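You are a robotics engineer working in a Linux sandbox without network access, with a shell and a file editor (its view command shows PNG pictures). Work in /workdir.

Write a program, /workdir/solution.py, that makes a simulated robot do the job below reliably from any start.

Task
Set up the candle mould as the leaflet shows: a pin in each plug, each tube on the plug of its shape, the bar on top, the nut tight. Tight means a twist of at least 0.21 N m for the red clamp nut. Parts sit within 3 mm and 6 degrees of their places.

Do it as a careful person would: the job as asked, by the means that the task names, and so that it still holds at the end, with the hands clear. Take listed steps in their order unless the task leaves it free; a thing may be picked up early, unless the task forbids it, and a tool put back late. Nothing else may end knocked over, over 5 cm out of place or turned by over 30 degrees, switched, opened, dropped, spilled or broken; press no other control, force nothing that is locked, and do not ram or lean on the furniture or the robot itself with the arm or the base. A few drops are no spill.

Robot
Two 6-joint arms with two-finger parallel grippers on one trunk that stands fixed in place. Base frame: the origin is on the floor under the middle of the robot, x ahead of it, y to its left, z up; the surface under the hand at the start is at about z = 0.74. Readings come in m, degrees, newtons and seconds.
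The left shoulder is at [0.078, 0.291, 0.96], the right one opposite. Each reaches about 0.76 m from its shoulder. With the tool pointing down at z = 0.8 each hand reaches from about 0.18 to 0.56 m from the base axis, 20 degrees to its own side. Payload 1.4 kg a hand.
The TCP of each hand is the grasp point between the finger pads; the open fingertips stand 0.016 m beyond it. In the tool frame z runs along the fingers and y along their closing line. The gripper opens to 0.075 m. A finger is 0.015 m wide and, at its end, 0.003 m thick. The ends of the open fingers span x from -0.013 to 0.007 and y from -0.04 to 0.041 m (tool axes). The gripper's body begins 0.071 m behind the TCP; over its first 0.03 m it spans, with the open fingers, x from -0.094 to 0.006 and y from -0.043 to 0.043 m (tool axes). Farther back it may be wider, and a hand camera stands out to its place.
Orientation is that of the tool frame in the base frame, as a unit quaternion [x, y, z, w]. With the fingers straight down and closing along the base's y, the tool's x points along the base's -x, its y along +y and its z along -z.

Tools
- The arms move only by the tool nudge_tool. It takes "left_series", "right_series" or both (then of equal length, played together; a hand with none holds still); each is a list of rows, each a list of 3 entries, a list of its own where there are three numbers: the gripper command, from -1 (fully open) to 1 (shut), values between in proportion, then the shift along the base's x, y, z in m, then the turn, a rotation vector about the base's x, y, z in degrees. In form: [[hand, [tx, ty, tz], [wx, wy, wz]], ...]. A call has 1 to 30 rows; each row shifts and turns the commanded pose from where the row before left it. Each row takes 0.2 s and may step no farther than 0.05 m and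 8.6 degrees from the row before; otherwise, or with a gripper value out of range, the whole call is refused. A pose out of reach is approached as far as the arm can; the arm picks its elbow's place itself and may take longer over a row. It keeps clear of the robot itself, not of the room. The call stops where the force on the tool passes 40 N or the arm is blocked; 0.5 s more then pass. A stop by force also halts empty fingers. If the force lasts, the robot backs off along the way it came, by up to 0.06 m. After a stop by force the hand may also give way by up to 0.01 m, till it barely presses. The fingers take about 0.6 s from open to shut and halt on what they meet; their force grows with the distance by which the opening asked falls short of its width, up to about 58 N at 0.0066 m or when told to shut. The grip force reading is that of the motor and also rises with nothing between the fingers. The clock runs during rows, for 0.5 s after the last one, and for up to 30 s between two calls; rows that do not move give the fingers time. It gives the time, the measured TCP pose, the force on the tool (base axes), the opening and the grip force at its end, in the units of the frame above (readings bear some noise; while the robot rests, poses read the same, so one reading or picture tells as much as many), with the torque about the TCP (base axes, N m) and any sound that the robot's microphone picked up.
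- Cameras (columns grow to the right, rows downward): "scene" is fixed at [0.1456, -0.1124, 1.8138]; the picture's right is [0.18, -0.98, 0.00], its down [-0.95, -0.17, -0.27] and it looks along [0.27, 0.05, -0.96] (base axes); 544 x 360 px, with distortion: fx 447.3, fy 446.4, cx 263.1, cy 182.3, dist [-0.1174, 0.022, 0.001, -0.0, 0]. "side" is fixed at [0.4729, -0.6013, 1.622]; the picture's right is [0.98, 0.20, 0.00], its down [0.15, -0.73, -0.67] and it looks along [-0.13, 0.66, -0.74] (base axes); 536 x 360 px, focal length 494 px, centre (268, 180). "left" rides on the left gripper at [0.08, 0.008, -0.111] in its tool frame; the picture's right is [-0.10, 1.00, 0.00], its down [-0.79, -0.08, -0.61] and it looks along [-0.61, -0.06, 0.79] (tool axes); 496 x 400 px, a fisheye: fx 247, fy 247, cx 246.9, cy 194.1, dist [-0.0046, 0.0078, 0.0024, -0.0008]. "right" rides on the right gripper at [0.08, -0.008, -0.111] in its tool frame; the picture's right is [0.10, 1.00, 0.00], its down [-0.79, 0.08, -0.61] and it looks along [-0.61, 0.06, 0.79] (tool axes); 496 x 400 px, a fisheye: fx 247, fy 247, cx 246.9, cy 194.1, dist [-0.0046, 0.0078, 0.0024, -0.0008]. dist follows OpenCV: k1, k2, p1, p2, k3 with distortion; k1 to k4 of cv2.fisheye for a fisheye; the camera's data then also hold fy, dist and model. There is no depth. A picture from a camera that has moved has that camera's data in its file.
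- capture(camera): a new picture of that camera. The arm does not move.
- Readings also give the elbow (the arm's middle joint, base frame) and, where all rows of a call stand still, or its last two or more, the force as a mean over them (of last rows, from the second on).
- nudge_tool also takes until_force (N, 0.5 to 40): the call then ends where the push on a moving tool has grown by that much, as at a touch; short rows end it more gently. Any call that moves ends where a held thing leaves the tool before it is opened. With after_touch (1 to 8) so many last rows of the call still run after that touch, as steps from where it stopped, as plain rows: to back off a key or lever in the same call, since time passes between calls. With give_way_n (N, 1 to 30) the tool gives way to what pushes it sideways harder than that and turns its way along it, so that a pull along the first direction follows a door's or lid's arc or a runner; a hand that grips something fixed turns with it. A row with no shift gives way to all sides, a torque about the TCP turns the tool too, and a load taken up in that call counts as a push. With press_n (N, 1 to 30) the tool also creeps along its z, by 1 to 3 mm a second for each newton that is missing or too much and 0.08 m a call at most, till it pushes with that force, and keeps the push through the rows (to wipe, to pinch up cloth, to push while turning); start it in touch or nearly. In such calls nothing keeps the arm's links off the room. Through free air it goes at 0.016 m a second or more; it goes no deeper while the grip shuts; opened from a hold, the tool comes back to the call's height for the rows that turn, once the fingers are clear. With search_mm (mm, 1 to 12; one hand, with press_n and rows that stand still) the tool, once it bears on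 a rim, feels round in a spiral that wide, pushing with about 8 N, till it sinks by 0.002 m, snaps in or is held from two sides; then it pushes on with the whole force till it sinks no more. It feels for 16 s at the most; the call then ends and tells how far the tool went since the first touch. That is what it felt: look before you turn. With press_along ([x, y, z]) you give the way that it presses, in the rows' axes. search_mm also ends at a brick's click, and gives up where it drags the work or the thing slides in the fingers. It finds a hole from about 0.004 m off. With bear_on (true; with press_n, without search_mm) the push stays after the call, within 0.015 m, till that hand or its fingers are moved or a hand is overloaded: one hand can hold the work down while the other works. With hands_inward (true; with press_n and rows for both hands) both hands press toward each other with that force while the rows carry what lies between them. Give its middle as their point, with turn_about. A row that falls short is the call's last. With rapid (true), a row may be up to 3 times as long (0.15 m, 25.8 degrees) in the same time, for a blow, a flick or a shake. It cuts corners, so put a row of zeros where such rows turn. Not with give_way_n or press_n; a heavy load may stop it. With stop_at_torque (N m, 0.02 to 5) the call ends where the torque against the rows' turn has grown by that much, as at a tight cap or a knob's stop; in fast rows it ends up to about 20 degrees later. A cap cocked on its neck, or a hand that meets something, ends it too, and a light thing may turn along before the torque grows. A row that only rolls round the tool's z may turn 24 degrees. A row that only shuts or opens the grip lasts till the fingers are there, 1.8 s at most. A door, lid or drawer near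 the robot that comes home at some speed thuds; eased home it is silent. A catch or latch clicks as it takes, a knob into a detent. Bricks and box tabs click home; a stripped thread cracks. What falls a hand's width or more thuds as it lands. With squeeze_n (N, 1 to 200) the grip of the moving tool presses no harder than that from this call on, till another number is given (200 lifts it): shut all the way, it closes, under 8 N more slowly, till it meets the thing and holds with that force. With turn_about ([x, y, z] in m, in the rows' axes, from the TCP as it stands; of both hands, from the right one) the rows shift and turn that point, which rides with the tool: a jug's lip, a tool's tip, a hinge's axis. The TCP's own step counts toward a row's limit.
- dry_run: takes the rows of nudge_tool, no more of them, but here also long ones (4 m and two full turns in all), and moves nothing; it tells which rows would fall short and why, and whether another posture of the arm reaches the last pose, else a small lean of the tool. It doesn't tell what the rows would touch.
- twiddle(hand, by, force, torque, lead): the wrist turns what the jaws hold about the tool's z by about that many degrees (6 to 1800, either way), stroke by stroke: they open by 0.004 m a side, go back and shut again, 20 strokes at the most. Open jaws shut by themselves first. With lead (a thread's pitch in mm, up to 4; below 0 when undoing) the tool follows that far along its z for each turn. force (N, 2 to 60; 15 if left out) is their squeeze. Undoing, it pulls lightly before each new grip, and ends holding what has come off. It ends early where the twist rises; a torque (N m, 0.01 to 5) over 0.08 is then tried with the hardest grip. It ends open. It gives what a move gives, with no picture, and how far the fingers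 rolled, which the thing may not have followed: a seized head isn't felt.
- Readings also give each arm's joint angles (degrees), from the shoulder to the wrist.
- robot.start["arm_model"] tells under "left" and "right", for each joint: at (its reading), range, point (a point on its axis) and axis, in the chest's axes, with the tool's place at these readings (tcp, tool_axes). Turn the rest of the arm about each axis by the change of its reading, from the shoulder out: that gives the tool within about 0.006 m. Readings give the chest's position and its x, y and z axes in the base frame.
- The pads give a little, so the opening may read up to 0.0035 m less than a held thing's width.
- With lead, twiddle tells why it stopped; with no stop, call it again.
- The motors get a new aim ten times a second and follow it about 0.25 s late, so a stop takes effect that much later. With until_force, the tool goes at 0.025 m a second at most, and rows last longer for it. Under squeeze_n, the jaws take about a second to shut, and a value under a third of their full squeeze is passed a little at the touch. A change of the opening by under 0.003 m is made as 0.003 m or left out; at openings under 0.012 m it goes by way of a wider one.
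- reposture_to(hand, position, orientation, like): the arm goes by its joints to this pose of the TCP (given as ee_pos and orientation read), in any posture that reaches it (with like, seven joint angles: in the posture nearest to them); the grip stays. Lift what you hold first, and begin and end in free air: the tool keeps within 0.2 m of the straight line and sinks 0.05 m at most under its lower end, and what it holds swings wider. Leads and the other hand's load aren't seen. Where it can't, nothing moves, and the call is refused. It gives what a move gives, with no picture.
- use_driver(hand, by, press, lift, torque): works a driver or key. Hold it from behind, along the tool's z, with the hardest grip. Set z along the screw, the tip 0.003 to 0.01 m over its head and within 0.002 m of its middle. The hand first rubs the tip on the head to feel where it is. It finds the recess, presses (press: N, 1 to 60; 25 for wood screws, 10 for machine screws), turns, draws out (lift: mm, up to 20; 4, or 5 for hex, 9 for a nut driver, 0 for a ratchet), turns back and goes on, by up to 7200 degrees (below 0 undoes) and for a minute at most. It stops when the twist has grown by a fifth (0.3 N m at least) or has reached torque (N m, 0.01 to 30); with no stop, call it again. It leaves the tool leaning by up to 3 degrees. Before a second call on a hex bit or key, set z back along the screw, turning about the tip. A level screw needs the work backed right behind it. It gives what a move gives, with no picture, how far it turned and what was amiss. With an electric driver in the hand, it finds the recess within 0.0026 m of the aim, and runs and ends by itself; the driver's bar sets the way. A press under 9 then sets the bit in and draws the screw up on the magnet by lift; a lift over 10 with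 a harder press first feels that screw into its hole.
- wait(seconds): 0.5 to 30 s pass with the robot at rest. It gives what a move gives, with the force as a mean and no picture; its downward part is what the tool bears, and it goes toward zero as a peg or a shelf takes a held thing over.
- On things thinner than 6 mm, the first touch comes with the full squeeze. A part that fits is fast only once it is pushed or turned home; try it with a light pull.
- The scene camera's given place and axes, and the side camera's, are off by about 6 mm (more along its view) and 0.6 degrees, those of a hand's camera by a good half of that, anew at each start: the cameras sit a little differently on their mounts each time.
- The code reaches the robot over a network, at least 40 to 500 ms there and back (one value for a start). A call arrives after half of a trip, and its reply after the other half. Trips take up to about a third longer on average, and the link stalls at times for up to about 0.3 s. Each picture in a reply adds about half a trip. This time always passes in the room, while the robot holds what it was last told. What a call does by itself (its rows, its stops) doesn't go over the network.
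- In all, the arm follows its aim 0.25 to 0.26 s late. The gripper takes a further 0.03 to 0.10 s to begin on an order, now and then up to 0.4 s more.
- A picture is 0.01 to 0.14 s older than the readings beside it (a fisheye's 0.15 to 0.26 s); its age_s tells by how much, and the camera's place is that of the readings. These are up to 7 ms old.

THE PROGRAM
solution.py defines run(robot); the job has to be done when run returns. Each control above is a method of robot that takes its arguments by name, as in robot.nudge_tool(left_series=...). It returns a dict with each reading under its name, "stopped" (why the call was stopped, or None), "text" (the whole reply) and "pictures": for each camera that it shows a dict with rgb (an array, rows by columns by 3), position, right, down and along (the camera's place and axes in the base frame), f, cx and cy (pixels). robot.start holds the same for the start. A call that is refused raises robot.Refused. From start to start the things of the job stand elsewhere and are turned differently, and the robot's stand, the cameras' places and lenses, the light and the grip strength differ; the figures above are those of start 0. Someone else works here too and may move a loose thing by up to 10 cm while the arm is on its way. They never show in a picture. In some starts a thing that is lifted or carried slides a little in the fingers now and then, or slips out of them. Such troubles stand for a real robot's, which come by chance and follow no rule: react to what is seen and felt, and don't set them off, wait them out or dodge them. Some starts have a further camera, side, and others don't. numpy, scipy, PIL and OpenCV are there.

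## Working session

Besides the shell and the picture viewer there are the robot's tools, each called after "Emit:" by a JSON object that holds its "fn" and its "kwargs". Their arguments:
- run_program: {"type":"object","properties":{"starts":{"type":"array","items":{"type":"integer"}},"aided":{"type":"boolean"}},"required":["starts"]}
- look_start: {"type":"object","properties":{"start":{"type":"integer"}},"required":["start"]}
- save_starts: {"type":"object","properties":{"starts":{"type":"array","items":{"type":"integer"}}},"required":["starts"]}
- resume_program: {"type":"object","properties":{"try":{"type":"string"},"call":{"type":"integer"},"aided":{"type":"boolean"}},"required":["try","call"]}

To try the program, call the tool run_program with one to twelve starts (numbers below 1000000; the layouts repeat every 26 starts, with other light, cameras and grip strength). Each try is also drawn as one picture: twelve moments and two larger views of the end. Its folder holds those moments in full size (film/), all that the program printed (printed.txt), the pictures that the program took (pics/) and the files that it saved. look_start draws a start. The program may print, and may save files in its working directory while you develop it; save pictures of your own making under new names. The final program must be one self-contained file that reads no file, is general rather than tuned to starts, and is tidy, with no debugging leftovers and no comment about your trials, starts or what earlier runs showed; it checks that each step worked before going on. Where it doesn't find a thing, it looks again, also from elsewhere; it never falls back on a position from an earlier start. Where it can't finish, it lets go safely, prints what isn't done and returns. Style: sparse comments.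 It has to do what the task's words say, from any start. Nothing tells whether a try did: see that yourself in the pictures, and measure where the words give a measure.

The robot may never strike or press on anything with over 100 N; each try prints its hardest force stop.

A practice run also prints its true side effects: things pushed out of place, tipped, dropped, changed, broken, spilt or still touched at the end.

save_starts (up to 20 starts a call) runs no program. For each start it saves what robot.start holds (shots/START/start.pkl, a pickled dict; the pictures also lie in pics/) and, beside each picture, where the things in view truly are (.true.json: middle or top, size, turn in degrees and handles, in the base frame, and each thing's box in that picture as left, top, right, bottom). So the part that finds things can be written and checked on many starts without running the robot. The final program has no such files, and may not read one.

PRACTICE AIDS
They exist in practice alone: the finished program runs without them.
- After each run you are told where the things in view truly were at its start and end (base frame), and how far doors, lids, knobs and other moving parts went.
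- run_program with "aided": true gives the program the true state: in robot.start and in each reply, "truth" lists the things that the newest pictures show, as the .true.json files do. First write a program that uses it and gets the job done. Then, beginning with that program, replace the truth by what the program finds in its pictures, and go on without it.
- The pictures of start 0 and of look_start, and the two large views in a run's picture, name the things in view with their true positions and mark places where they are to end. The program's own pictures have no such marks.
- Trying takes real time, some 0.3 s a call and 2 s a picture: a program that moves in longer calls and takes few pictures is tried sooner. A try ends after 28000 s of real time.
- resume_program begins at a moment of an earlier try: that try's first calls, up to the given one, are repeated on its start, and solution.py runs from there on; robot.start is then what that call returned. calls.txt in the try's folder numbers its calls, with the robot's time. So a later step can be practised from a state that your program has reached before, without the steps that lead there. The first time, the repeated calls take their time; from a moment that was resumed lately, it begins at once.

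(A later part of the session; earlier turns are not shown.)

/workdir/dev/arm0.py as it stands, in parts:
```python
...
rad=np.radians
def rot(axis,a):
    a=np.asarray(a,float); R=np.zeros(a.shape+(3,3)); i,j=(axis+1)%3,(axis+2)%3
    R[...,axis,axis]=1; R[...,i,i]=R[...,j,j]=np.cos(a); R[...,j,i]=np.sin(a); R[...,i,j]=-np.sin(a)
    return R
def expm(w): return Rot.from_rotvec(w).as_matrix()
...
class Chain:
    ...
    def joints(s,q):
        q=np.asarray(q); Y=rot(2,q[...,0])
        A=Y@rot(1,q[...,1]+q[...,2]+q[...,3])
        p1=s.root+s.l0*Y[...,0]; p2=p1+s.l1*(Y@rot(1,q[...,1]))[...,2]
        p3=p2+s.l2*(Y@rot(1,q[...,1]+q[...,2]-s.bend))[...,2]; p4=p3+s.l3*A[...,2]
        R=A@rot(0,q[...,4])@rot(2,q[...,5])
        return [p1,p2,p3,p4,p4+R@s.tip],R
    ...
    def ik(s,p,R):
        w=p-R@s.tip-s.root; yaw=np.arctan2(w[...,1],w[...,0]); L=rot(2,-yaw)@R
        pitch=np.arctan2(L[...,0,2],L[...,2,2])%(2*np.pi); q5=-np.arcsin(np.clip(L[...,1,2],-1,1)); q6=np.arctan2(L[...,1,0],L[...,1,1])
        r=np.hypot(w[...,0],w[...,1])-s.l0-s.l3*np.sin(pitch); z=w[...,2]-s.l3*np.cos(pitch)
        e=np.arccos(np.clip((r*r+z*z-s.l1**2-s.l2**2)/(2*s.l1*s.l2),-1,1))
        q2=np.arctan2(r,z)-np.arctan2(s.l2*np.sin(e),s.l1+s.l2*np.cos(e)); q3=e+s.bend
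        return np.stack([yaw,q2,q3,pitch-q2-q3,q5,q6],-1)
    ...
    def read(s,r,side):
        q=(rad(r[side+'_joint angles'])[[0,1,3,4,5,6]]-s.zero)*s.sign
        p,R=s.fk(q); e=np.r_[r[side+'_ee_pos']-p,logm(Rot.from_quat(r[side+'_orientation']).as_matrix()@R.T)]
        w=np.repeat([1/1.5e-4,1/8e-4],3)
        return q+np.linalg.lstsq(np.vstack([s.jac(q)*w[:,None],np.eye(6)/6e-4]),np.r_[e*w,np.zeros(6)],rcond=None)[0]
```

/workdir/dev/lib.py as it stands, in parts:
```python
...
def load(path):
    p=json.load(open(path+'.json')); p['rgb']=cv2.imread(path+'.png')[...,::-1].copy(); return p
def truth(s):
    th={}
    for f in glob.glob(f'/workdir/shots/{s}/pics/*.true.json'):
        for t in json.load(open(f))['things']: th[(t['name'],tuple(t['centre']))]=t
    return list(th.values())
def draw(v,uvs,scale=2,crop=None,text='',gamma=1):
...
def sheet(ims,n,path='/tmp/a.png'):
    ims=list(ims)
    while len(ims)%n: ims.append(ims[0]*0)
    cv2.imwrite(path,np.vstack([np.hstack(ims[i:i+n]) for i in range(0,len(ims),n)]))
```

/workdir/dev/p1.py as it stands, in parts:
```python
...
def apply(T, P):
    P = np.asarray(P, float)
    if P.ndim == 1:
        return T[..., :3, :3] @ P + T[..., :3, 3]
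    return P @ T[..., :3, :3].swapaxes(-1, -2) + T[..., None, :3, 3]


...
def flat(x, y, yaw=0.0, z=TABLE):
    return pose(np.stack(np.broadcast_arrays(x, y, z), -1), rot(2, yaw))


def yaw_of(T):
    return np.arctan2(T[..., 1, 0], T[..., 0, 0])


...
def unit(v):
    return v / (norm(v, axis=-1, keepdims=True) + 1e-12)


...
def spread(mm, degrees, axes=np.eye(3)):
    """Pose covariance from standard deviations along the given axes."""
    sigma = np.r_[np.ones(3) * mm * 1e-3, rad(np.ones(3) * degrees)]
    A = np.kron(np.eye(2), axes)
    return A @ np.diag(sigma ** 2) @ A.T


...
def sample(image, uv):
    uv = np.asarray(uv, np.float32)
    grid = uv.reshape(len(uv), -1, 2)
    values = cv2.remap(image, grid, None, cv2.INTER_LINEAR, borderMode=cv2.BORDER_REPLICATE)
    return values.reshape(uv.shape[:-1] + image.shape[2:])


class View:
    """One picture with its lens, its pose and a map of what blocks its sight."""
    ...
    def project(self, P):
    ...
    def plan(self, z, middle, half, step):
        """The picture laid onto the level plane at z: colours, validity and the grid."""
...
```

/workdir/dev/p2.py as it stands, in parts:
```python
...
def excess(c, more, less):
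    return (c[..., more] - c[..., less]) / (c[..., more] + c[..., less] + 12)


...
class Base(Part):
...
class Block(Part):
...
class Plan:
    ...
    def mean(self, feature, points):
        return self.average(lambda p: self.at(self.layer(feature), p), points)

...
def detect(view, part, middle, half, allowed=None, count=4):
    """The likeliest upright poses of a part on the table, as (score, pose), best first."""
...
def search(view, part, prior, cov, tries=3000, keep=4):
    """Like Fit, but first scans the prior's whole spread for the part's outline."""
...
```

```bash
cd /workdir/dev; cat e_cal.py rec.py armcal3.py armcal2.py fing.py; cat ../runs/006_start0/printed.txt | head -20; head -20 ../runs/006_start0/calls.txt
```

```text
def run(robot):
    robot=Rec(robot)
    try: cal(robot)
    finally: robot.save()
def cal(robot):
    s=robot.start; C={k:Chain(s,k) for k in('left','right')}
    cmd={k:(np.array(s[k+'_ee_pos']),Rot.from_quat(s[k+'_orientation']).as_matrix()) for k in C}
    def rows_to(k,q,g=-1,n=None):
        q0=C[k].ik(*cmd[k]); p1,R1=C[k].fk(q)
        n=n or int(max(2,np.abs(q-q0).max()/rad(7),np.linalg.norm(p1-cmd[k][0])/.035,np.linalg.norm(logm(R1@cmd[k][1].T))/rad(6.5)))+1
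        rows=[]
        for t in np.arange(1,n+1)/n:
            p,R=C[k].fk(q0+(q-q0)*t)
            rows.append([g,(p-cmd[k][0]).tolist(),np.degrees(logm(R@cmd[k][1].T)).tolist()]); cmd[k]=(p,R)
        return rows+[[g,[0,0,0],[0,0,0]]]
    def go(k,q,g=-1):
        r=robot.nudge_tool(**{k+'_series':rows_to(k,q,g)})
        if r['stopped'] or 'reach' in r['text']: print(r['text'])
        return r
    park={k:C[k].ik(np.array([.2,.5*g,.99]),tool_frame(g*rad(50),0.1)) for k,g in(('left',1),('right',-1))}
    robot.nudge_tool(left_series=rows_to('left',park['left'],n=20),right_series=rows_to('right',park['right'],n=20))
    v=View(robot.capture(camera='scene')['pictures']['scene'])
    _,c,yaw,_=find_base(v); print(c,yaw); robot.note('base',c,yaw)
    e=np.array([np.cos(rad(yaw)),np.sin(rad(yaw))]); u=np.array([e[1],-e[0]])
    rng=np.random.default_rng(int(c[0]*1e5))
    for k in C:
        qs=[]
        while len(qs)<18:
            p=np.r_[c+u*rng.uniform(-.12,0)+e*rng.uniform(-.1,.1),rng.uniform(.895,.96)]
            az=np.arctan2(*(p-C[k].root)[1::-1])
            R=tool_frame(az+rad(rng.uniform(-35,35)),rad(rng.uniform(0,45)))@rot(2,rad(rng.uniform(-45,45)))
            q=C[k].ik(p,R)
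            cam=p+R@[.08,0,-.111]; d=(np.r_[c,.76]-cam); d/=np.linalg.norm(d)
            if C[k].margin(q)>3 and cam[2]>.93 and (d@R)[0]>-.62: qs.append(q)
        order=[qs.pop(0)]
        while qs: order.append(qs.pop(int(np.argmin([np.abs(q-order[-1]).max() for q in qs]))))
        up=C[k].ik(np.array([.33,.2*np.sign(C[k].root[1]),.97]),tool_frame(0,.2))
        go(k,up)
        for i,q in enumerate(order):
            g=[-1,-1,-.5,0,.5,1][i%6]
            go(k,q,g); robot.capture(camera=k)
        go(k,up); go(k,park[k])
import pickle as _pk
class Rec:
    def __init__(s,robot):
        s._r=robot; s.start=robot.start; s.Refused=robot.Refused; s.log=[('start',{},robot.start)]
    def __getattr__(s,n):
        f=getattr(s._r,n)
        def g(**k):
            r=f(**k); s.log.append((n,k,r)); return r
        return g
    def note(s,*a): s.log.append(('note',a,{}))
    def save(s): _pk.dump(s.log,open('log.pkl','wb'))
from basegeo import *
from scipy.optimize import least_squares
import sys
V,g=pickle.load(open('/tmp/V2.pkl','rb'))
def grav(C,q):
    P,R=C.joints(q); Y=rot(2,q[0]); A=Y@rot(1,q[1:4].sum())
    com=[(P[0]+P[1])/2,(P[1]+P[2])/2,(P[2]+P[3])/2,P[3]+R@[0.005,0,.07]]; m=[1.2,1.0,.6,1.0]
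    ax=[Y[:,1]]*3+[A[:,0]]
    return np.array([0]+[sum(np.cross(com[k]-P[j],[0,0,-9.8*m[k]])@ax[j] for k in range(j,4)) for j in range(4)]+[np.cross(R@[.01,0,0],[0,0,-9.8])@R[:,2]])
sets=[]
for st in(0,3,4):
  log=pickle.load(open(f'../runs/006_start{st}/log.pkl','rb')); S=log[0][2]
  for side in('left','right'):
    C=Chain(S,side); U=[v for v in V if v.st==st and v.side==side and v.q>.5]
    q0=C.read(S,side); p,R=C.fk(q0); v0=View(S['pictures'][side]); mp=(v0.pos-p)@R; mR=R.T@v0.R
    play=np.zeros(6); last=q0; PL={}
    for i,(nm,k,r) in enumerate(log):
        if nm=='nudge_tool': q=C.read(r,side); play=np.clip(play+(q-last)/rad(.3),-1,1); last=q
        PL[i]=play
    tb,Rb=U[0].base
    if st==0: tb=np.array([.48,.145,.74]); Rb=rot(2,np.pi/2)
    if st==3: tb=np.array([.53,-.005,.74]); Rb=rot(2,np.pi/2)
    if st==4: tb=tb+[.0055,-.0105,0]; Rb=rot(2,np.pi/4)
    for v in U:
        Rt=v.read[1]@mR.T; v.j=C.ik(v.read[0]-Rt@mp,Rt); v.tau=grav(C,v.j); v.play=PL[v.i]
    J=np.array([v.j for v in U]); T=np.array([v.tau for v in U]); PLa=np.array([v.play for v in U])
    VP=np.array([v.pos for v in U]); VR=np.array([v.R for v in U])
    def err(x):
        p,R=C.fk(J+x[:6]+x[12:18]*T+x[21:27]*PLa+x[27:33]*np.tanh(T/[1,.1,.1,.05,.03,.01])); Rw=rot(2,x[20])@Rb; tw=tb+[x[18],x[19],0]
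        pc=(p+R@(mp+x[6:9])-tw)@Rw; Rc=Rw.T@R@expm(x[9:12])@mR
        return np.c_[pc-VP,logm(Rc@VR.transpose(0,2,1))]
    L=np.array([np.linalg.cholesky(np.linalg.inv(np.linalg.inv(v.H)+np.diag([2e-4]*3+[5e-4]*3)**2)).T for v in U])
    sg=np.array([.03]*6+[.003]*3+[.006]*3+[.01]*6+[.005 if st==4 else 1e-4]*2+[1e-4]+[.01]*6+[1e-6,1e-6,1e-6,.01,.01,.01])
    f=lambda y:np.r_[np.einsum('nij,nj->ni',L,err(y*sg)).ravel(),y]
    r=least_squares(f,np.zeros(33),loss='soft_l1'); x=r.x*sg; E=err(x)
    tgt=E[:,:3]+np.cross(E[:,3:],-VP)
    print(st,side,len(U),'chi',round(np.sqrt(np.mean(r.fun[:-33]**2)),2),'off',np.degrees(x[:6]).round(1),'mount',(x[6:9]*1e3).round(1),np.degrees(x[9:12]).round(1),'rms tgt',(np.std(tgt,0)*1e3).round(1),np.degrees(E[:,3:].std(0)).round(2))
    print('      sag',np.degrees(x[12:18]).round(2),'play',np.degrees(x[21:27]).round(2),'gsign',np.degrees(x[30:33]).round(2))
from basegeo import *
from scipy.optimize import least_squares
import sys
V,g=pickle.load(open('/tmp/V2.pkl','rb'))
def grav(C,q):
    P,R=C.joints(q); Y=rot(2,q[0]); A=Y@rot(1,q[1:4].sum())
    com=[(P[0]+P[1])/2,(P[1]+P[2])/2,(P[2]+P[3])/2,P[3]+R@[0,0,.07]]; m=[1.2,1.0,.6,1.0]
    ax=[Y[:,1]]*3+[A[:,0]]
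    return np.array([0]+[sum(np.cross(com[k]-P[j],[0,0,-9.8*m[k]])@ax[j] for k in range(j,4)) for j in range(4)]+[np.cross([0,0,1.]*np.array(0)+R@[.01,0,0],[0,0,-9.8])@R[:,2]])
for st in(0,3,4):
  S=pickle.load(open(f'../runs/006_start{st}/log.pkl','rb'))[0][2]
  for side in('left','right'):
    C=Chain(S,side); U=[v for v in V if v.st==st and v.side==side and v.q>.5]
    q0=C.read(S,side); p,R=C.fk(q0); v0=View(S['pictures'][side]); mp=(v0.pos-p)@R; mR=R.T@v0.R
    tb,Rb=U[0].base
    if st==0: tb=np.array([.48,.145,.74]); Rb=rot(2,np.pi/2)
    if st==3: tb=np.array([.53,-.005,.74]); Rb=rot(2,np.pi/2)
    if st==4: Rb=rot(2,np.pi/4)
    for v in U:
        Rt=v.read[1]@mR.T; v.j=C.ik(v.read[0]-Rt@mp,Rt); v.tau=grav(C,v.j)
    if len(sys.argv)>1:
      for v in U: print(np.degrees(v.j).round(),'dp',(Rb@v.pos+tb-v.read[0])*1e3,'dR',np.degrees(logm(Rb@v.R@v.read[1].T)),'sd',np.sqrt(np.diag(np.linalg.inv(v.H)))[[0,1,2,3]]*[1e3,1e3,1e3,57])
    def err(x):
        E=[]
        for v in U:
            p,R=C.fk(v.j+x[:6]+x[12:18]*v.tau); Rw=rot(2,x[20])@Rb; tw=tb+[x[18],x[19],x[21]]; Rw=expm([x[22],x[23],0])@Rw
            pc=(p+R@(mp+x[6:9])-tw)@Rw; Rc=Rw.T@R@expm(x[9:12])@mR
            E.append(np.r_[pc-v.pos,logm(Rc@v.R.T)])
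        return np.array(E)
    L=[np.linalg.cholesky(np.linalg.inv(np.linalg.inv(v.H)+np.diag([3e-4]*3+[1e-3]*3)**2)).T for v in U]
    for name,sg in(('off',[.03]*6+[.003]*3+[.006]*3+[1e-7]*6+[.02,.02,.02,1e-6,1e-6,1e-6]),('off+sag',[.03]*6+[.003]*3+[.006]*3+[.02]*6+[.02,.02,.02,1e-6,1e-6,1e-6])):
        sg=np.array(sg)
        if st!=4: sg[18:21]=1e-4
        f=lambda y:np.r_[np.concatenate([l@e for l,e in zip(L,err(y*sg))]),y]
        r=least_squares(f,np.zeros(24),loss='soft_l1'); x=r.x*sg; E=err(x)
        tgt=[e[:3]+np.cross(e[3:],-v.pos) for e,v in zip(E,U)]
        print(st,side,name,len(U),'chi',round(np.sqrt(np.mean(r.fun[:-24]**2)),2),'off',np.degrees(x[:6]).round(1),'mount',(x[6:9]*1e3).round(1),np.degrees(x[9:12]).round(1),'sag',np.degrees(x[12:18]).round(2),'b',(x[18:20]*1e3).round(1),'rms tgt',(np.std(tgt,0)*1e3).round(1),np.degrees(E[:,3:].std(0)).round(2))
from basegeo import *
from scipy.optimize import least_squares
V,g=pickle.load(open('/tmp/V2.pkl','rb'))
F=[]; keys={}
def add(p,side,S,gap,key):
    v=View(p); C=Chain(S,side); t,R=C.fk(C.read(S,side)); v0=View(S['pictures'][side])
    v.pos=(v0.pos-t)@R; v.R=R.T@v0.R; v.m=(v.pos,v.R); v.gap=gap; v.img=np.sqrt(v.rgb.astype(np.float32)*64); v.id=keys.setdefault(key,len(keys)); v.side=side; F.append(v)
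for st in(0,3,4):
    log=pickle.load(open(f'../runs/006_start{st}/log.pkl','rb'))
    for nm,k,r in log:
        if nm=='nudge_tool': last=r
        if nm=='capture' and k['camera']!='scene': s=k['camera']; add(r['pictures'][s],s,log[0][2],last[s+'_finger_gap'],(st,s))
for st in range(26):
    S=pickle.load(open(f'../shots/{st}/start.pkl','rb'))
    for s in('left','right'): add(S['pictures'][s],s,S,.075,(st,s))
for s in('left','right'): print(s,np.mean([v.m[0] for v in F if v.side==s],0)*1e3,np.degrees(logm(np.array([v.m[1] for v in F if v.side==s]))).mean(0))
ZO=np.array([15,5,-5,-15,-30,-42,-52])*1e-3; ZI=np.array([14,5,-10,-30])*1e-3
g0=np.r_[[.003]*7,np.array([2,5,8,13,21,27,30])*1e-3,np.array([-4,-10,-18,-30])*1e-3,[0]*4,.0,.016]
def fmodel(g,gap):
    P=[];T=[];N=[]
    for sg in(1,-1):
        O=np.c_[g[:7],sg*(gap/2+g[7:14]),ZO]; I=np.c_[g[14:18],sg*(gap/2+g[18:22]),ZI]
        for L,ny in((O,sg),(I,-sg)):
            for a,b in zip(L,L[1:]):
                for t in(.125,.375,.625,.875): P.append(a+(b-a)*t); T.append(b-a); N.append([0,ny,0])
        for y in(.0007,.001,.0013): P.append([g[22],sg*(gap/2+y),g[23]]); T.append([0,.01,0]); N.append([0,0,1])
    return np.array(P),np.array(T),np.array(N,float)
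def fmatch(v,g,reach):
    P,T,N=fmodel(g,v.gap); uv=v.px(P); t=v.px(P+1e-2*T)-uv; n=t[:,::-1]*[1,-1]; n/=np.linalg.norm(n,axis=1)[:,None]
    n*=np.sign(((v.px(P+1e-4*N)-uv)*n).sum(1))[:,None]
    off,st=find_edges(v,uv,n,np.full((len(P),3),-1/3),reach)
    ok=(N[:,1]*P[:,1]>=0)|(v.gap>.025)
    return P,uv+off[:,None]*n,n,np.clip((st-4)/10,0,1)*ok
M=np.zeros((len(keys),6)); g=g0.copy(); ng=len(g)
for reach in(12,10,8,6,4,3,2,2,2):
    n_=ng+6*len(keys); sig=np.r_[[.006]*23,.0003,np.tile([.003]*3+[.005]*3,len(keys))]
    H=np.diag(1/sig**2); b=np.r_[g0-g,-M.ravel()]/sig**2; rs=[]
    for v in F:
        v.pos=v.m[0]+M[v.id,:3]; v.R=expm(M[v.id,3:])@v.m[1]
        P,m,n,w=fmatch(v,g,reach); uv=v.px(P); res=((m-uv)*n).sum(1); w=w/(1+(res/max(.7,reach/2))**2)**2/.7**2
        Jg=np.array([((v.px(fmodel(g+1e-6*e,v.gap)[0])-uv)*n).sum(1)/1e-6 for e in np.eye(ng)]).T
        J=np.c_[Jg,posejac(v,P,n)]; ix=np.r_[:ng,ng+6*v.id+np.arange(6)]
        H[np.ix_(ix,ix)]+=J.T@(J*w[:,None]); b[ix]+=J.T@(w*res); rs.append([np.sqrt((w*res**2).sum()/w.sum()),w.mean()*.49])
    d=np.linalg.solve(H,b); g+=d[:ng]; M+=d[ng:].reshape(-1,6); print(reach,np.mean(rs,0))
print('outer x',g[:7]*1e3,'y',g[7:14]*1e3); print('inner x',g[14:18]*1e3,'y',g[18:22]*1e3,'tip',g[22:]*1e3)
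print(M[:6]*np.repeat([1e3,57.3],3)); print('sd',M.std(0)*np.repeat([1e3,57.3],3),'mean',M.mean(0)*np.repeat([1e3,57.3],3))
cv2.imwrite('/tmp/a.png',np.vstack([np.hstack([draw(v,[(v.px(fmodel(g,v.gap)[0]),(0,255,0))],2,(80,140,420,320)) for v in F[k:k+5:2]]) for k in(1,55)]))
print('nominal mount sd',np.std([v.m[0] for v in F if v.side=='left'],0)*1e3,set((round(v.f[0]),v.w,v.h,v.fish) for v in F))
[0.4724023  0.15132462] 90.57251175609515
1 5.0 s nudge_tool
2 5.5 s capture
3 9.1 s nudge_tool
4 10.9 s nudge_tool
5 11.3 s capture
6 13.5 s nudge_tool
7 13.9 s capture
8 16.2 s nudge_tool
9 16.6 s capture
10 18.7 s nudge_tool
11 19.1 s capture
12 21.1 s nudge_tool
13 21.5 s capture
14 23.5 s nudge_tool
15 23.9 s capture
16 25.8 s nudge_tool
17 26.3 s capture
18 28.6 s nudge_tool
19 28.9 s capture
20 30.9 s nudge_tool
```

View /workdir/runs/006_start0/film.png

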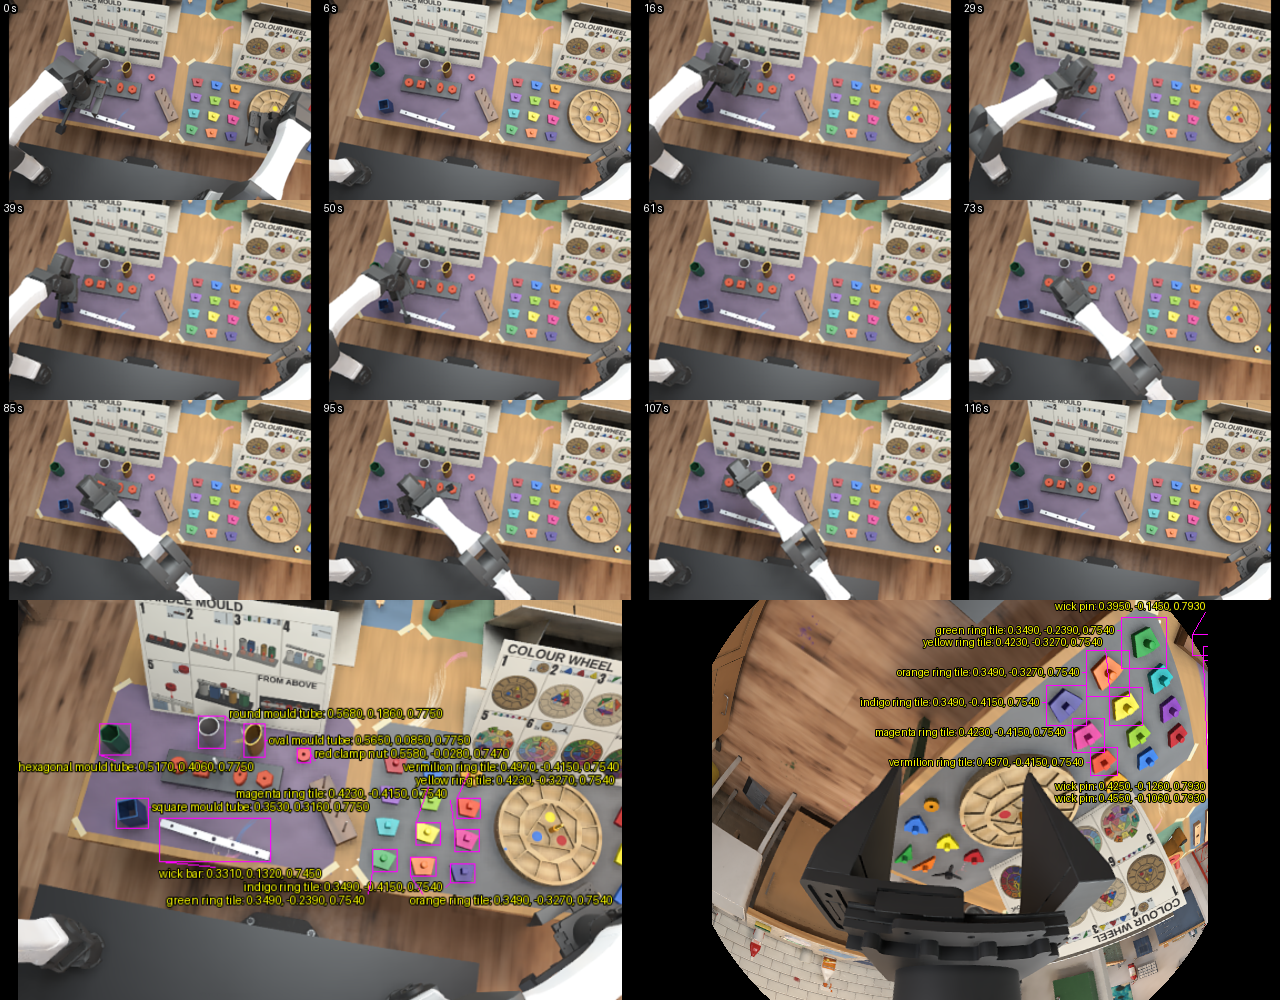

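```bash
cd /workdir/dev; cat > /tmp/x.py <<'E'
import sys; sys.path.insert(0,'/workdir/dev')
from lib import *
log=pickle.load(open('/workdir/runs/006_start0/log.pkl','rb'))
P=[r['pictures'][k['camera']] for n,k,r in log if n=='capture']
sheet([draw(View(P[i]),[],1.3) for i in (2,6,11,20,24,30)],3)
ims=[]
for s in range(26):
    v=View(load(f'/workdir/shots/{s}/pics/000_scene'))
    c,ok,g=v.plan(.75,(.5,0.03),.45,.003)
    im=np.ascontiguousarray((c*ok[...,None])[::-1,::-1,::-1].astype(np.uint8))[50:250]
    cv2.putText(im,str(s),(3,14),0,.5,(0,255,255),1); ims.append(im)
sheet(ims,5,'/tmp/b.png')
E
python3 /tmp/x.py
```

```text
(no output)
```

View /tmp/a.png

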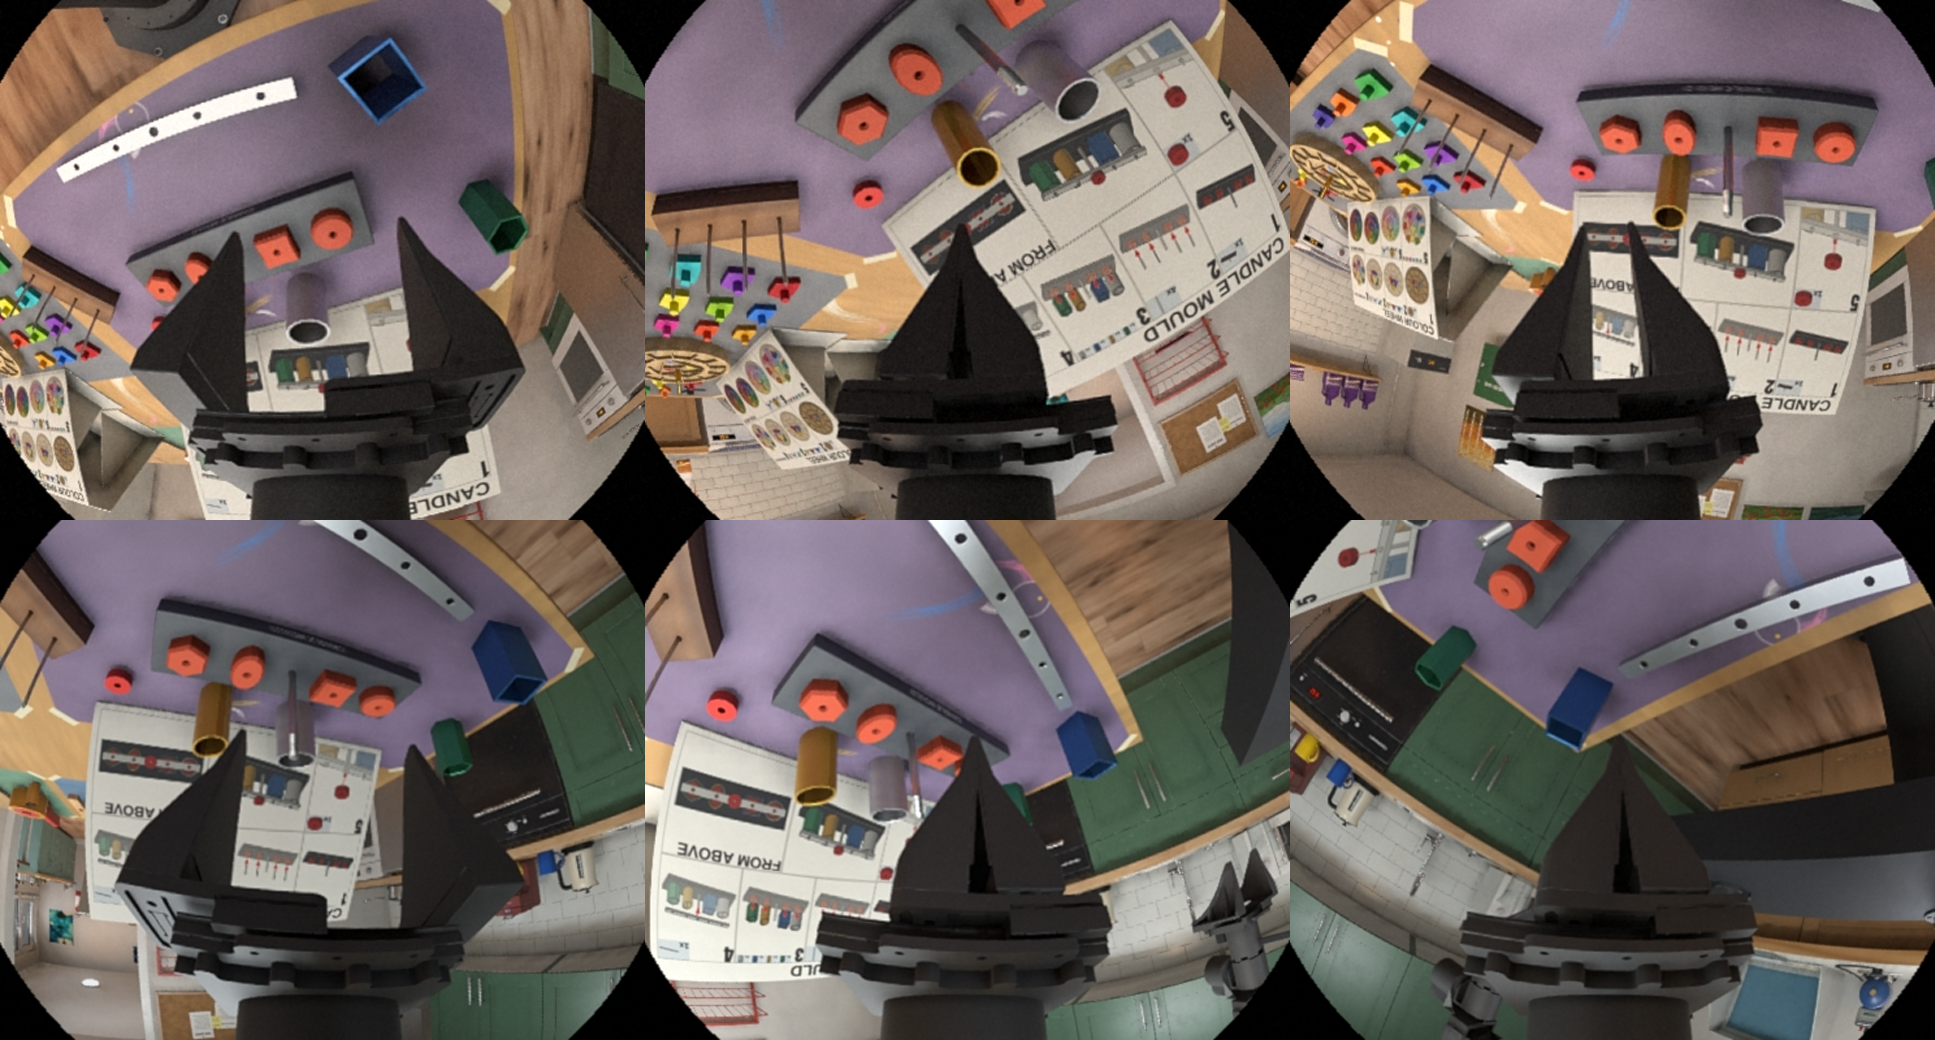

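View /tmp/b.png

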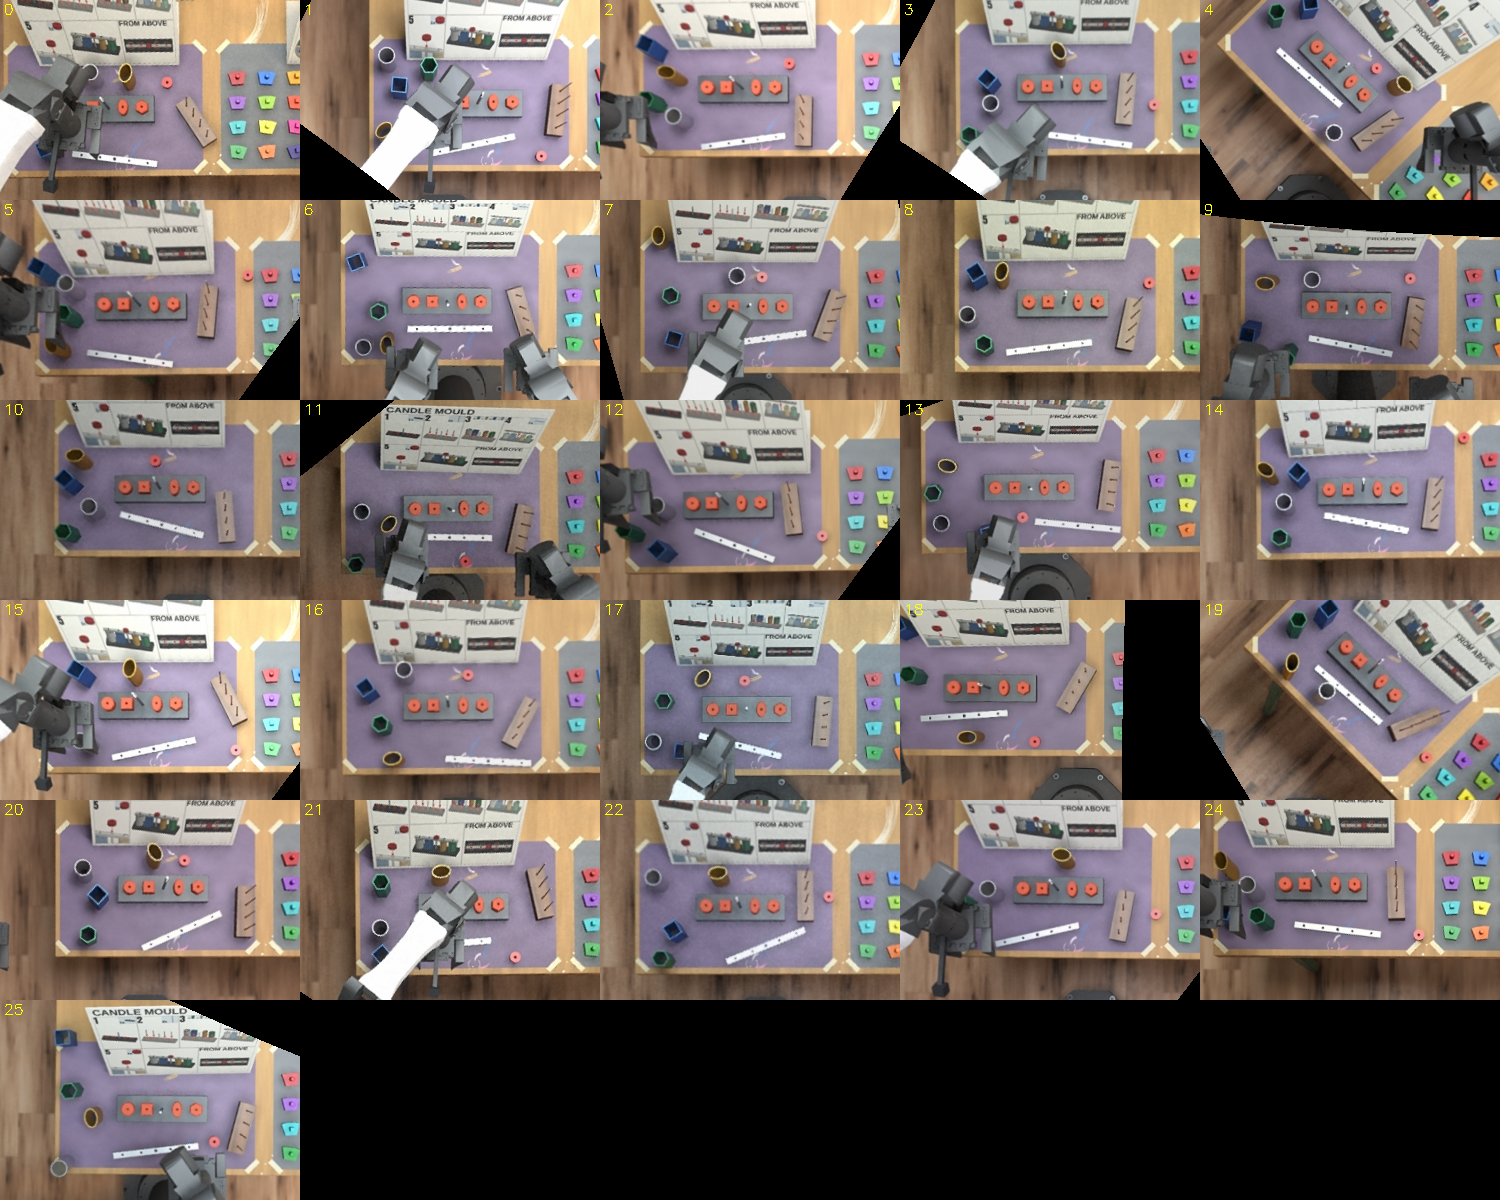

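```bash
cd /workdir/dev; cat > /tmp/x.py <<'E'
import sys; sys.path.insert(0,'/workdir/dev')
from lib import *
for s in range(0,26,2):
    v=View(load(f'/workdir/shots/{s}/pics/000_scene')); th=truth(s)
    c=np.array([t['centre'] for t in th if 'wick pin' in t['name'] and 'block' not in t['name']])
    m=c.mean(0); d=unit(c[-1]-c[0]) if len(c)>1 else None
    f=detect(v,Block(),m,.06,count=1)[0]
    P=apply(f[1],np.array([[0,.015,.026],[0,-.015,.026],[0.036,.015,.026],[0,.04,.026],[0,-.04,.026]]))
    col=sample(v.image,v.project(P))
    print(s,len(c),m,round(f[0],2),f[1][:2,3],col.round().tolist(),excess(col,0,1)[:3],excess(col,1,2)[:3])
E
python3 /tmp/x.py
```

```text
0 4 [ 0.44  -0.116  0.793] 0.69 [ 0.498 -0.155] [[225.0, 180.0, 124.0], [229.0, 184.0, 127.0], [226.0, 180.0, 125.0], [158.0, 140.0, 164.0], [150.0, 152.0, 152.0]] [0.109 0.106 0.11 ] [0.176 0.178 0.174]
2 4 [ 0.434 -0.139  0.793] 0.54 [ 0.432 -0.135] [[186.0, 161.0, 147.0], [206.0, 175.0, 156.0], [191.0, 167.0, 152.0], [162.0, 147.0, 174.0], [162.0, 148.0, 173.0]] [0.07  0.078 0.067] [0.044 0.055 0.046]
4 4 [ 0.407 -0.068  0.793] 0.67 [ 0.347 -0.12 ] [[187.0, 153.0, 109.0], [182.0, 149.0, 105.0], [176.0, 144.0, 103.0], [121.0, 126.0, 129.0], [135.0, 121.0, 145.0]] [0.096 0.097 0.098] [0.16  0.165 0.156]
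6 4 [ 0.449 -0.18   0.793] 0.31 [ 0.424 -0.232] [[185.0, 161.0, 147.0], [231.0, 191.0, 138.0], [199.0, 173.0, 157.0], [174.0, 150.0, 133.0], [232.0, 192.0, 139.0]] [0.068 0.094 0.068] [0.042 0.153 0.047]
8 4 [ 0.417 -0.203  0.793] 0.18 [ 0.464 -0.258] [[161.0, 149.0, 166.0], [160.0, 147.0, 163.0], [169.0, 156.0, 141.0], [165.0, 152.0, 169.0], [110.0, 98.0, 111.0]] [0.037 0.039 0.039] [-0.052 -0.05   0.049]
10 4 [ 0.447 -0.2    0.793] 0.18 [ 0.401 -0.199] [[151.0, 139.0, 131.0], [170.0, 150.0, 141.0], [146.0, 134.0, 128.0], [113.0, 104.0, 127.0], [120.0, 110.0, 131.0]] [0.038 0.058 0.038] [0.027 0.03  0.023]
12 4 [ 0.464 -0.097  0.793] 0.35 [ 0.466 -0.098] [[150.0, 132.0, 119.0], [172.0, 151.0, 136.0], [153.0, 134.0, 121.0], [110.0, 102.0, 121.0], [137.0, 126.0, 147.0]] [0.063 0.063 0.061] [0.05  0.049 0.051]
14 4 [ 0.488 -0.216  0.793] 0.19 [ 0.428 -0.276] [[158.0, 146.0, 177.0], [207.0, 177.0, 144.0], [156.0, 142.0, 159.0], [150.0, 139.0, 168.0], [222.0, 185.0, 139.0]] [0.038 0.078 0.046] [-0.092  0.099 -0.054]
16 4 [ 0.43  -0.171  0.793] 0.21 [ 0.452 -0.223] [[146.0, 132.0, 156.0], [179.0, 161.0, 148.0], [160.0, 144.0, 146.0], [205.0, 169.0, 129.0], [188.0, 167.0, 153.0]] [0.049 0.05  0.052] [-0.079  0.039 -0.007]
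18 4 [ 0.532 -0.06   0.793] 0.65 [ 0.476 -0.107] [[193.0, 159.0, 114.0], [193.0, 159.0, 114.0], [182.0, 150.0, 109.0], [137.0, 125.0, 146.0], [127.0, 133.0, 134.0]] [0.093 0.095 0.093] [0.157 0.156 0.149]
20 4 [ 0.461 -0.248  0.793] 0.7 [ 0.447 -0.309] [[219.0, 175.0, 129.0], [217.0, 174.0, 128.0], [212.0, 170.0, 125.0], [179.0, 151.0, 134.0], [143.0, 145.0, 148.0]] [0.108 0.107 0.106] [0.147 0.146 0.147]
22 4 [ 0.514 -0.152  0.793] 0.17 [ 0.459 -0.191] [[153.0, 143.0, 172.0], [153.0, 142.0, 172.0], [187.0, 169.0, 162.0], [155.0, 142.0, 175.0], [199.0, 137.0, 147.0]] [0.032 0.035 0.049] [-0.09  -0.092  0.02 ]
24 4 [ 0.512 -0.126  0.793] 0.37 [ 0.514 -0.109] [[164.0, 146.0, 134.0], [185.0, 159.0, 144.0], [170.0, 148.0, 135.0], [141.0, 127.0, 150.0], [150.0, 136.0, 159.0]] [0.056 0.071 0.066] [0.04  0.049 0.047]
```

```bash
cd /workdir/dev; cat > /tmp/x.py <<'E'
import sys; sys.path.insert(0,'/workdir/dev')
from lib import *
from multiprocessing import Pool
cv2.setNumThreads(1)
def one(s):
    v=View(load(f'/workdir/shots/{s}/pics/000_scene')); th=truth(s)
    b=Base(); sc,T=detect(v,b,(.52,.05),.22,count=1)[0]
    fits=[search(v,b,T@flat(0,0,a,0),spread([3,3,4],[.5,.5,1.5])) for a in (0,np.pi)]
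    T=max(fits,key=lambda f:f.support).T
    pl=np.median(sample(v.image,v.project(apply(T,[(x,y,.016) for x in(-.125,-.072,-.015,.015,.072,.125) for y in(-.032,.032)]))),0)
    mat=np.median(sample(v.image,v.project(apply(T,[(x,y,.0) for x in(-.125,-.072,-.015,.015,.072,.125) for y in(-.065,.065)]))),0)
    c=np.array([t['centre'] for t in th if 'wick pin' in t['name'] and 'block' not in t['name']])
    m=c.mean(0); d=np.linalg.svd(c-m)[2][0]; Tb=flat(m[0],m[1],np.arctan2(d[1],d[0]))
    bl=np.median(sample(v.image,v.project(apply(Tb,[(x,y,.026) for x in(-.036,0,.036) for y in(-.012,0,.012)]))),0)
    return f'{s} {sc:.2f} q {fits[0].quality:.2f} {fits[1].quality:.2f} {T[:3,3]} {np.degrees(yaw_of(T)):.1f} plate {pl.round()} mat {mat/pl} block {bl/pl}'
with Pool(2) as p:
    for r in p.imap(one,range(26)): print(r)
E
time python3 /tmp/x.py
```

```text
0 0.63 q 0.32 0.49 [0.472 0.151 0.739] 90.6 plate [115. 118. 119.] mat [1.089 0.958 1.114] block [1.701 1.43  1.263]
1 0.64 q 0.36 0.51 [ 0.487 -0.053  0.742] 89.9 plate [169. 176. 185.] mat [0.996 0.9   0.996] block [1.217 0.982 0.835]
2 1.00 q 0.82 0.59 [0.531 0.048 0.739] 90.1 plate [130. 135. 141.] mat [1.293 1.105 1.255] block [1.574 1.292 1.1  ]
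3 1.00 q 0.81 0.54 [ 0.534 -0.008  0.741] 90.3 plate [141. 152. 157.] mat [1.04  0.919 1.046] block [1.281 1.106 0.998]
4 1.00 q 0.78 0.54 [0.583 0.06  0.736] 44.6 plate [138. 145. 151.] mat [1.096 0.955 1.098] block [1.017 0.864 0.814]
5 1.00 q 0.78 0.56 [0.477 0.053 0.747] 90.6 plate [109. 113. 117.] mat [1.258 1.077 1.248] block [1.632 1.336 1.154]
6 1.00 q 0.86 0.54 [0.495 0.037 0.736] 89.8 plate [148. 154. 159.] mat [1.005 0.886 1.022] block [1.257 1.089 0.949]
7 0.98 q 0.79 0.47 [0.479 0.036 0.745] 89.9 plate [140. 147. 151.] mat [0.972 0.856 0.976] block [1.235 1.022 0.91 ]
8 1.00 q 0.79 0.57 [ 0.485 -0.009  0.747] 90.0 plate [144. 153. 149.] mat [1.012 0.887 1.016] block [1.207 1.051 0.944]
9 1.00 q 0.83 0.50 [0.482 0.038 0.741] 89.6 plate [107. 113. 117.] mat [1.117 0.958 1.121] block [1.33  1.051 0.855]
10 1.00 q 0.77 0.61 [ 0.531 -0.003  0.742] 90.0 plate [106. 112. 119.] mat [1.12  0.965 1.119] block [1.529 1.306 1.147]
11 1.00 q 0.80 0.49 [0.473 0.033 0.738] 90.3 plate [118. 125. 128.] mat [1.    0.911 1.006] block [1.218 0.99  0.875]
12 1.00 q 0.78 0.56 [0.484 0.094 0.737] 90.7 plate [105. 110. 114.] mat [1.262 1.087 1.243] block [1.451 1.216 1.067]
13 1.00 q 0.87 0.52 [0.536 0.091 0.744] 90.4 plate [134. 139. 145.] mat [1.022 0.893 1.015] block [1.31  1.094 0.957]
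14 1.00 q 0.79 0.59 [ 0.525 -0.01   0.74 ] 90.6 plate [140. 149. 159.] mat [1.076 0.941 1.071] block [1.339 1.125 0.99 ]
15 1.00 q 0.85 0.61 [0.482 0.048 0.74 ] 90.1 plate [137. 147. 153.] mat [1.203 1.043 1.193] block [1.664 1.389 1.206]
16 1.00 q 0.82 0.57 [0.478 0.033 0.742] 90.5 plate [135. 140. 145.] mat [1.053 0.922 1.048] block [1.286 1.132 1.024]
17 1.00 q 0.92 0.59 [0.47  0.039 0.737] 90.1 plate [127. 142. 152.] mat [0.995 0.871 0.998] block [1.341 1.139 1.012]
18 1.00 q 0.82 0.55 [0.533 0.204 0.75 ] 89.8 plate [107. 113. 116.] mat [1.253 1.094 1.231] block [1.654 1.399 1.217]
19 1.00 q 0.74 0.56 [ 0.577 -0.024  0.744] 44.9 plate [120. 127. 135.] mat [1.166 1.018 1.144] block [1.424 1.15  0.97 ]
20 1.00 q 0.77 0.57 [ 0.531 -0.011  0.742] 89.9 plate [147. 150. 155.] mat [0.976 0.86  0.983] block [1.244 1.019 0.882]
21 0.54 q 0.31 0.25 [ 0.48  -0.156  0.741] 91.2 plate [159. 152. 165.] mat [0.994 0.952 1.014] block [1.173 1.049 0.872]
22 1.00 q 0.81 0.59 [0.477 0.057 0.736] 89.8 plate [127. 133. 143.] mat [1.046 0.92  1.043] block [1.356 1.178 1.039]
23 1.00 q 0.79 0.55 [0.527 0.003 0.738] 89.2 plate [114. 119. 129.] mat [1.168 1.004 1.164] block [1.586 1.338 1.187]
24 1.00 q 0.78 0.57 [0.533 0.112 0.75 ] 89.9 plate [115. 120. 124.] mat [1.221 1.048 1.2  ] block [1.32  1.077 1.125]
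25 1.00 q 0.86 0.55 [ 0.473 -0.009  0.746] 89.4 plate [134. 143. 150.] mat [1.092 0.948 1.09 ] block [1.402 1.164 1.031]
real	0m14.075s
user	0m27.065s
sys	0m0.636s
```

```bash
cd /workdir/dev; cat > /tmp/x.py <<'E'
import sys; sys.path.insert(0,'/workdir/dev')
from arm0 import *
import pickle
np.set_printoptions(precision=2,suppress=True,linewidth=200)
def grav(C,q):
    P,R=C.joints(q); Y=rot(2,q[0]); A=Y@rot(1,q[1:4].sum())
    com=[(P[0]+P[1])/2,(P[1]+P[2])/2,(P[2]+P[3])/2,P[3]+R@[0.005,0,.07]]; m=[1.2,1.0,.6,1.0]
    ax=[Y[:,1]]*3+[A[:,0]]
    return np.array([0]+[sum(np.cross(com[k]-P[j],[0,0,-9.8*m[k]])@ax[j] for k in range(j,4)) for j in range(4)]+[np.cross(R@[.01,0,0],[0,0,-9.8])@R[:,2]])
for st in (0,3,4):
    log=pickle.load(open(f'/workdir/runs/006_start{st}/log.pkl','rb')); S=log[0][2]
    for side in('left','right'):
        C=Chain(S,side); p=np.array(S[side+'_ee_pos']); R=Rot.from_quat(S[side+'_orientation']).as_matrix(); q0=C.read(S,side); D=[]
        for n,k,r in log:
            if n=='nudge_tool' and side+'_series' in k:
                for g,t,w in k[side+'_series']: p=p+t; R=expm(rad(w))@R
                q=C.read(r,side); qc=C.ik(p,R); D.append(np.r_[np.degrees(qc-q),np.degrees(q-q0),grav(C,q)]); q0=q
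        D=np.array(D); print(st,side,np.degrees(C.lim).round().tolist() if st==0 else '')
        for j in range(6):
            m=np.abs(D[:,6+j])>1.5; d=np.sign(D[m,6+j]); t=D[m,12+j]; y=D[m,j]
            A=np.c_[d*0+1,d]; c=np.linalg.lstsq(A,y,rcond=None)[0]
            t=t-t.mean(); B=np.c_[A,t,t*d]; c2=np.linalg.lstsq(B,y,rcond=None)[0]
            print('   J',j+1,m.sum(),c,'sd %.2f'%np.std(y-A@c),c2[2:],'sd %.2f'%np.std(y-B@c2),'tau %.1f+-%.1f'%(D[m,12+j].mean(),t.std()))
E
python3 /tmp/x.py
```

```text
0 left [[-173.0, 148.0], [-88.0, 118.0], [2.0, 175.0], [-88.0, 88.0], [-88.0, 88.0], [-118.0, 118.0]]
   J 1 18 [-0.05  0.3 ] sd 0.16 [0. 0.] sd 0.16 tau 0.0+-0.0
   J 2 18 [-0.02  0.76] sd 0.30 [-0.01  0.14] sd 0.25 tau 7.3+-1.5
   J 3 18 [-0.11  0.76] sd 0.44 [-0.15  0.04] sd 0.44 tau 5.6+-0.2
   J 4 20 [-0.1   0.53] sd 0.26 [-0.14  0.  ] sd 0.25 tau 0.5+-0.3
   J 5 20 [-0.1   0.46] sd 0.15 [0.18 0.76] sd 0.13 tau 0.0+-0.1
   J 6 22 [-0.08  0.38] sd 0.20 [-2.66 -0.13] sd 0.19 tau 0.0+-0.0
0 right [[-148.0, 173.0], [-88.0, 118.0], [2.0, 175.0], [-88.0, 88.0], [-88.0, 88.0], [-118.0, 118.0]]
   J 1 20 [-0.05  0.26] sd 0.10 [0. 0.] sd 0.10 tau 0.0+-0.0
   J 2 20 [-0.22  0.69] sd 0.34 [-0.09  0.01] sd 0.28 tau 10.1+-2.4
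   J 3 15 [0.37 0.39] sd 0.56 [-0.48  1.08] sd 0.49 tau 5.8+-0.2
   J 4 22 [-0.34  0.39] sd 0.34 [-0.52  0.06] sd 0.30 tau 0.6+-0.3
   J 5 20 [-0.11  0.41] sd 0.11 [-0.01  0.41] sd 0.11 tau 0.0+-0.1
   J 6 20 [0.   0.39] sd 0.18 [-0.03  1.89] sd 0.17 tau 0.0+-0.0
3 left 
   J 1 22 [-0.02  0.25] sd 0.09 [0. 0.] sd 0.09 tau 0.0+-0.0
   J 2 19 [0.12 0.81] sd 0.20 [0.02 0.07] sd 0.14 tau 9.6+-2.3
   J 3 20 [-0.2   0.63] sd 0.37 [-0.26  1.07] sd 0.31 tau 5.8+-0.2
   J 4 16 [-0.18  0.57] sd 0.27 [-0.21  0.46] sd 0.23 tau 0.6+-0.3
   J 5 18 [-0.01  0.44] sd 0.15 [0.63 0.37] sd 0.14 tau 0.0+-0.1
   J 6 22 [-0.03  0.34] sd 0.15 [-1.12  1.58] sd 0.15 tau -0.0+-0.0
3 right 
   J 1 22 [-0.05  0.25] sd 0.10 [0. 0.] sd 0.10 tau 0.0+-0.0
   J 2 14 [-0.02  0.74] sd 0.23 [-0.04  0.06] sd 0.17 tau 8.5+-2.1
   J 3 19 [-0.02  0.55] sd 0.31 [ 1.08 -0.42] sd 0.24 tau 5.8+-0.2
   J 4 21 [0.02 0.48] sd 0.28 [-0.35  0.12] sd 0.25 tau 0.6+-0.3
   J 5 16 [-0.13  0.52] sd 0.13 [0.23 0.2 ] sd 0.13 tau -0.0+-0.1
   J 6 20 [-0.08  0.38] sd 0.16 [-0.88 -3.62] sd 0.14 tau 0.0+-0.0
4 left 
   J 1 20 [0.04 0.16] sd 0.15 [0. 0.] sd 0.15 tau 0.0+-0.0
   J 2 18 [0.01 0.64] sd 0.28 [0.   0.07] sd 0.23 tau 9.8+-2.5
   J 3 17 [0.06 0.36] sd 0.47 [-0.13 -1.01] sd 0.40 tau 5.8+-0.3
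   J 4 20 [-0.15  0.43] sd 0.39 [-0.13  0.09] sd 0.39 tau 0.6+-0.3
   J 5 18 [0.16 0.37] sd 0.24 [-1.07  0.95] sd 0.20 tau 0.0+-0.1
   J 6 22 [-0.08  0.45] sd 0.16 [3.07 0.9 ] sd 0.15 tau 0.0+-0.0
4 right 
   J 1 19 [-0.07  0.17] sd 0.24 [0. 0.] sd 0.24 tau 0.0+-0.0
   J 2 19 [-0.17  0.7 ] sd 0.52 [0.04 0.08] sd 0.48 tau 10.5+-2.7
   J 3 19 [0.24 0.43] sd 0.97 [ 1.54 -1.28] sd 0.95 tau 5.9+-0.2
   J 4 17 [-0.42  0.62] sd 0.64 [ 0.03 -0.33] sd 0.64 tau 0.7+-0.3
   J 5 17 [0.01 0.48] sd 0.19 [-1.49  0.68] sd 0.13 tau 0.0+-0.1
   J 6 20 [0.02 0.5 ] sd 0.22 [3.36 1.4 ] sd 0.21 tau 0.0+-0.0
```

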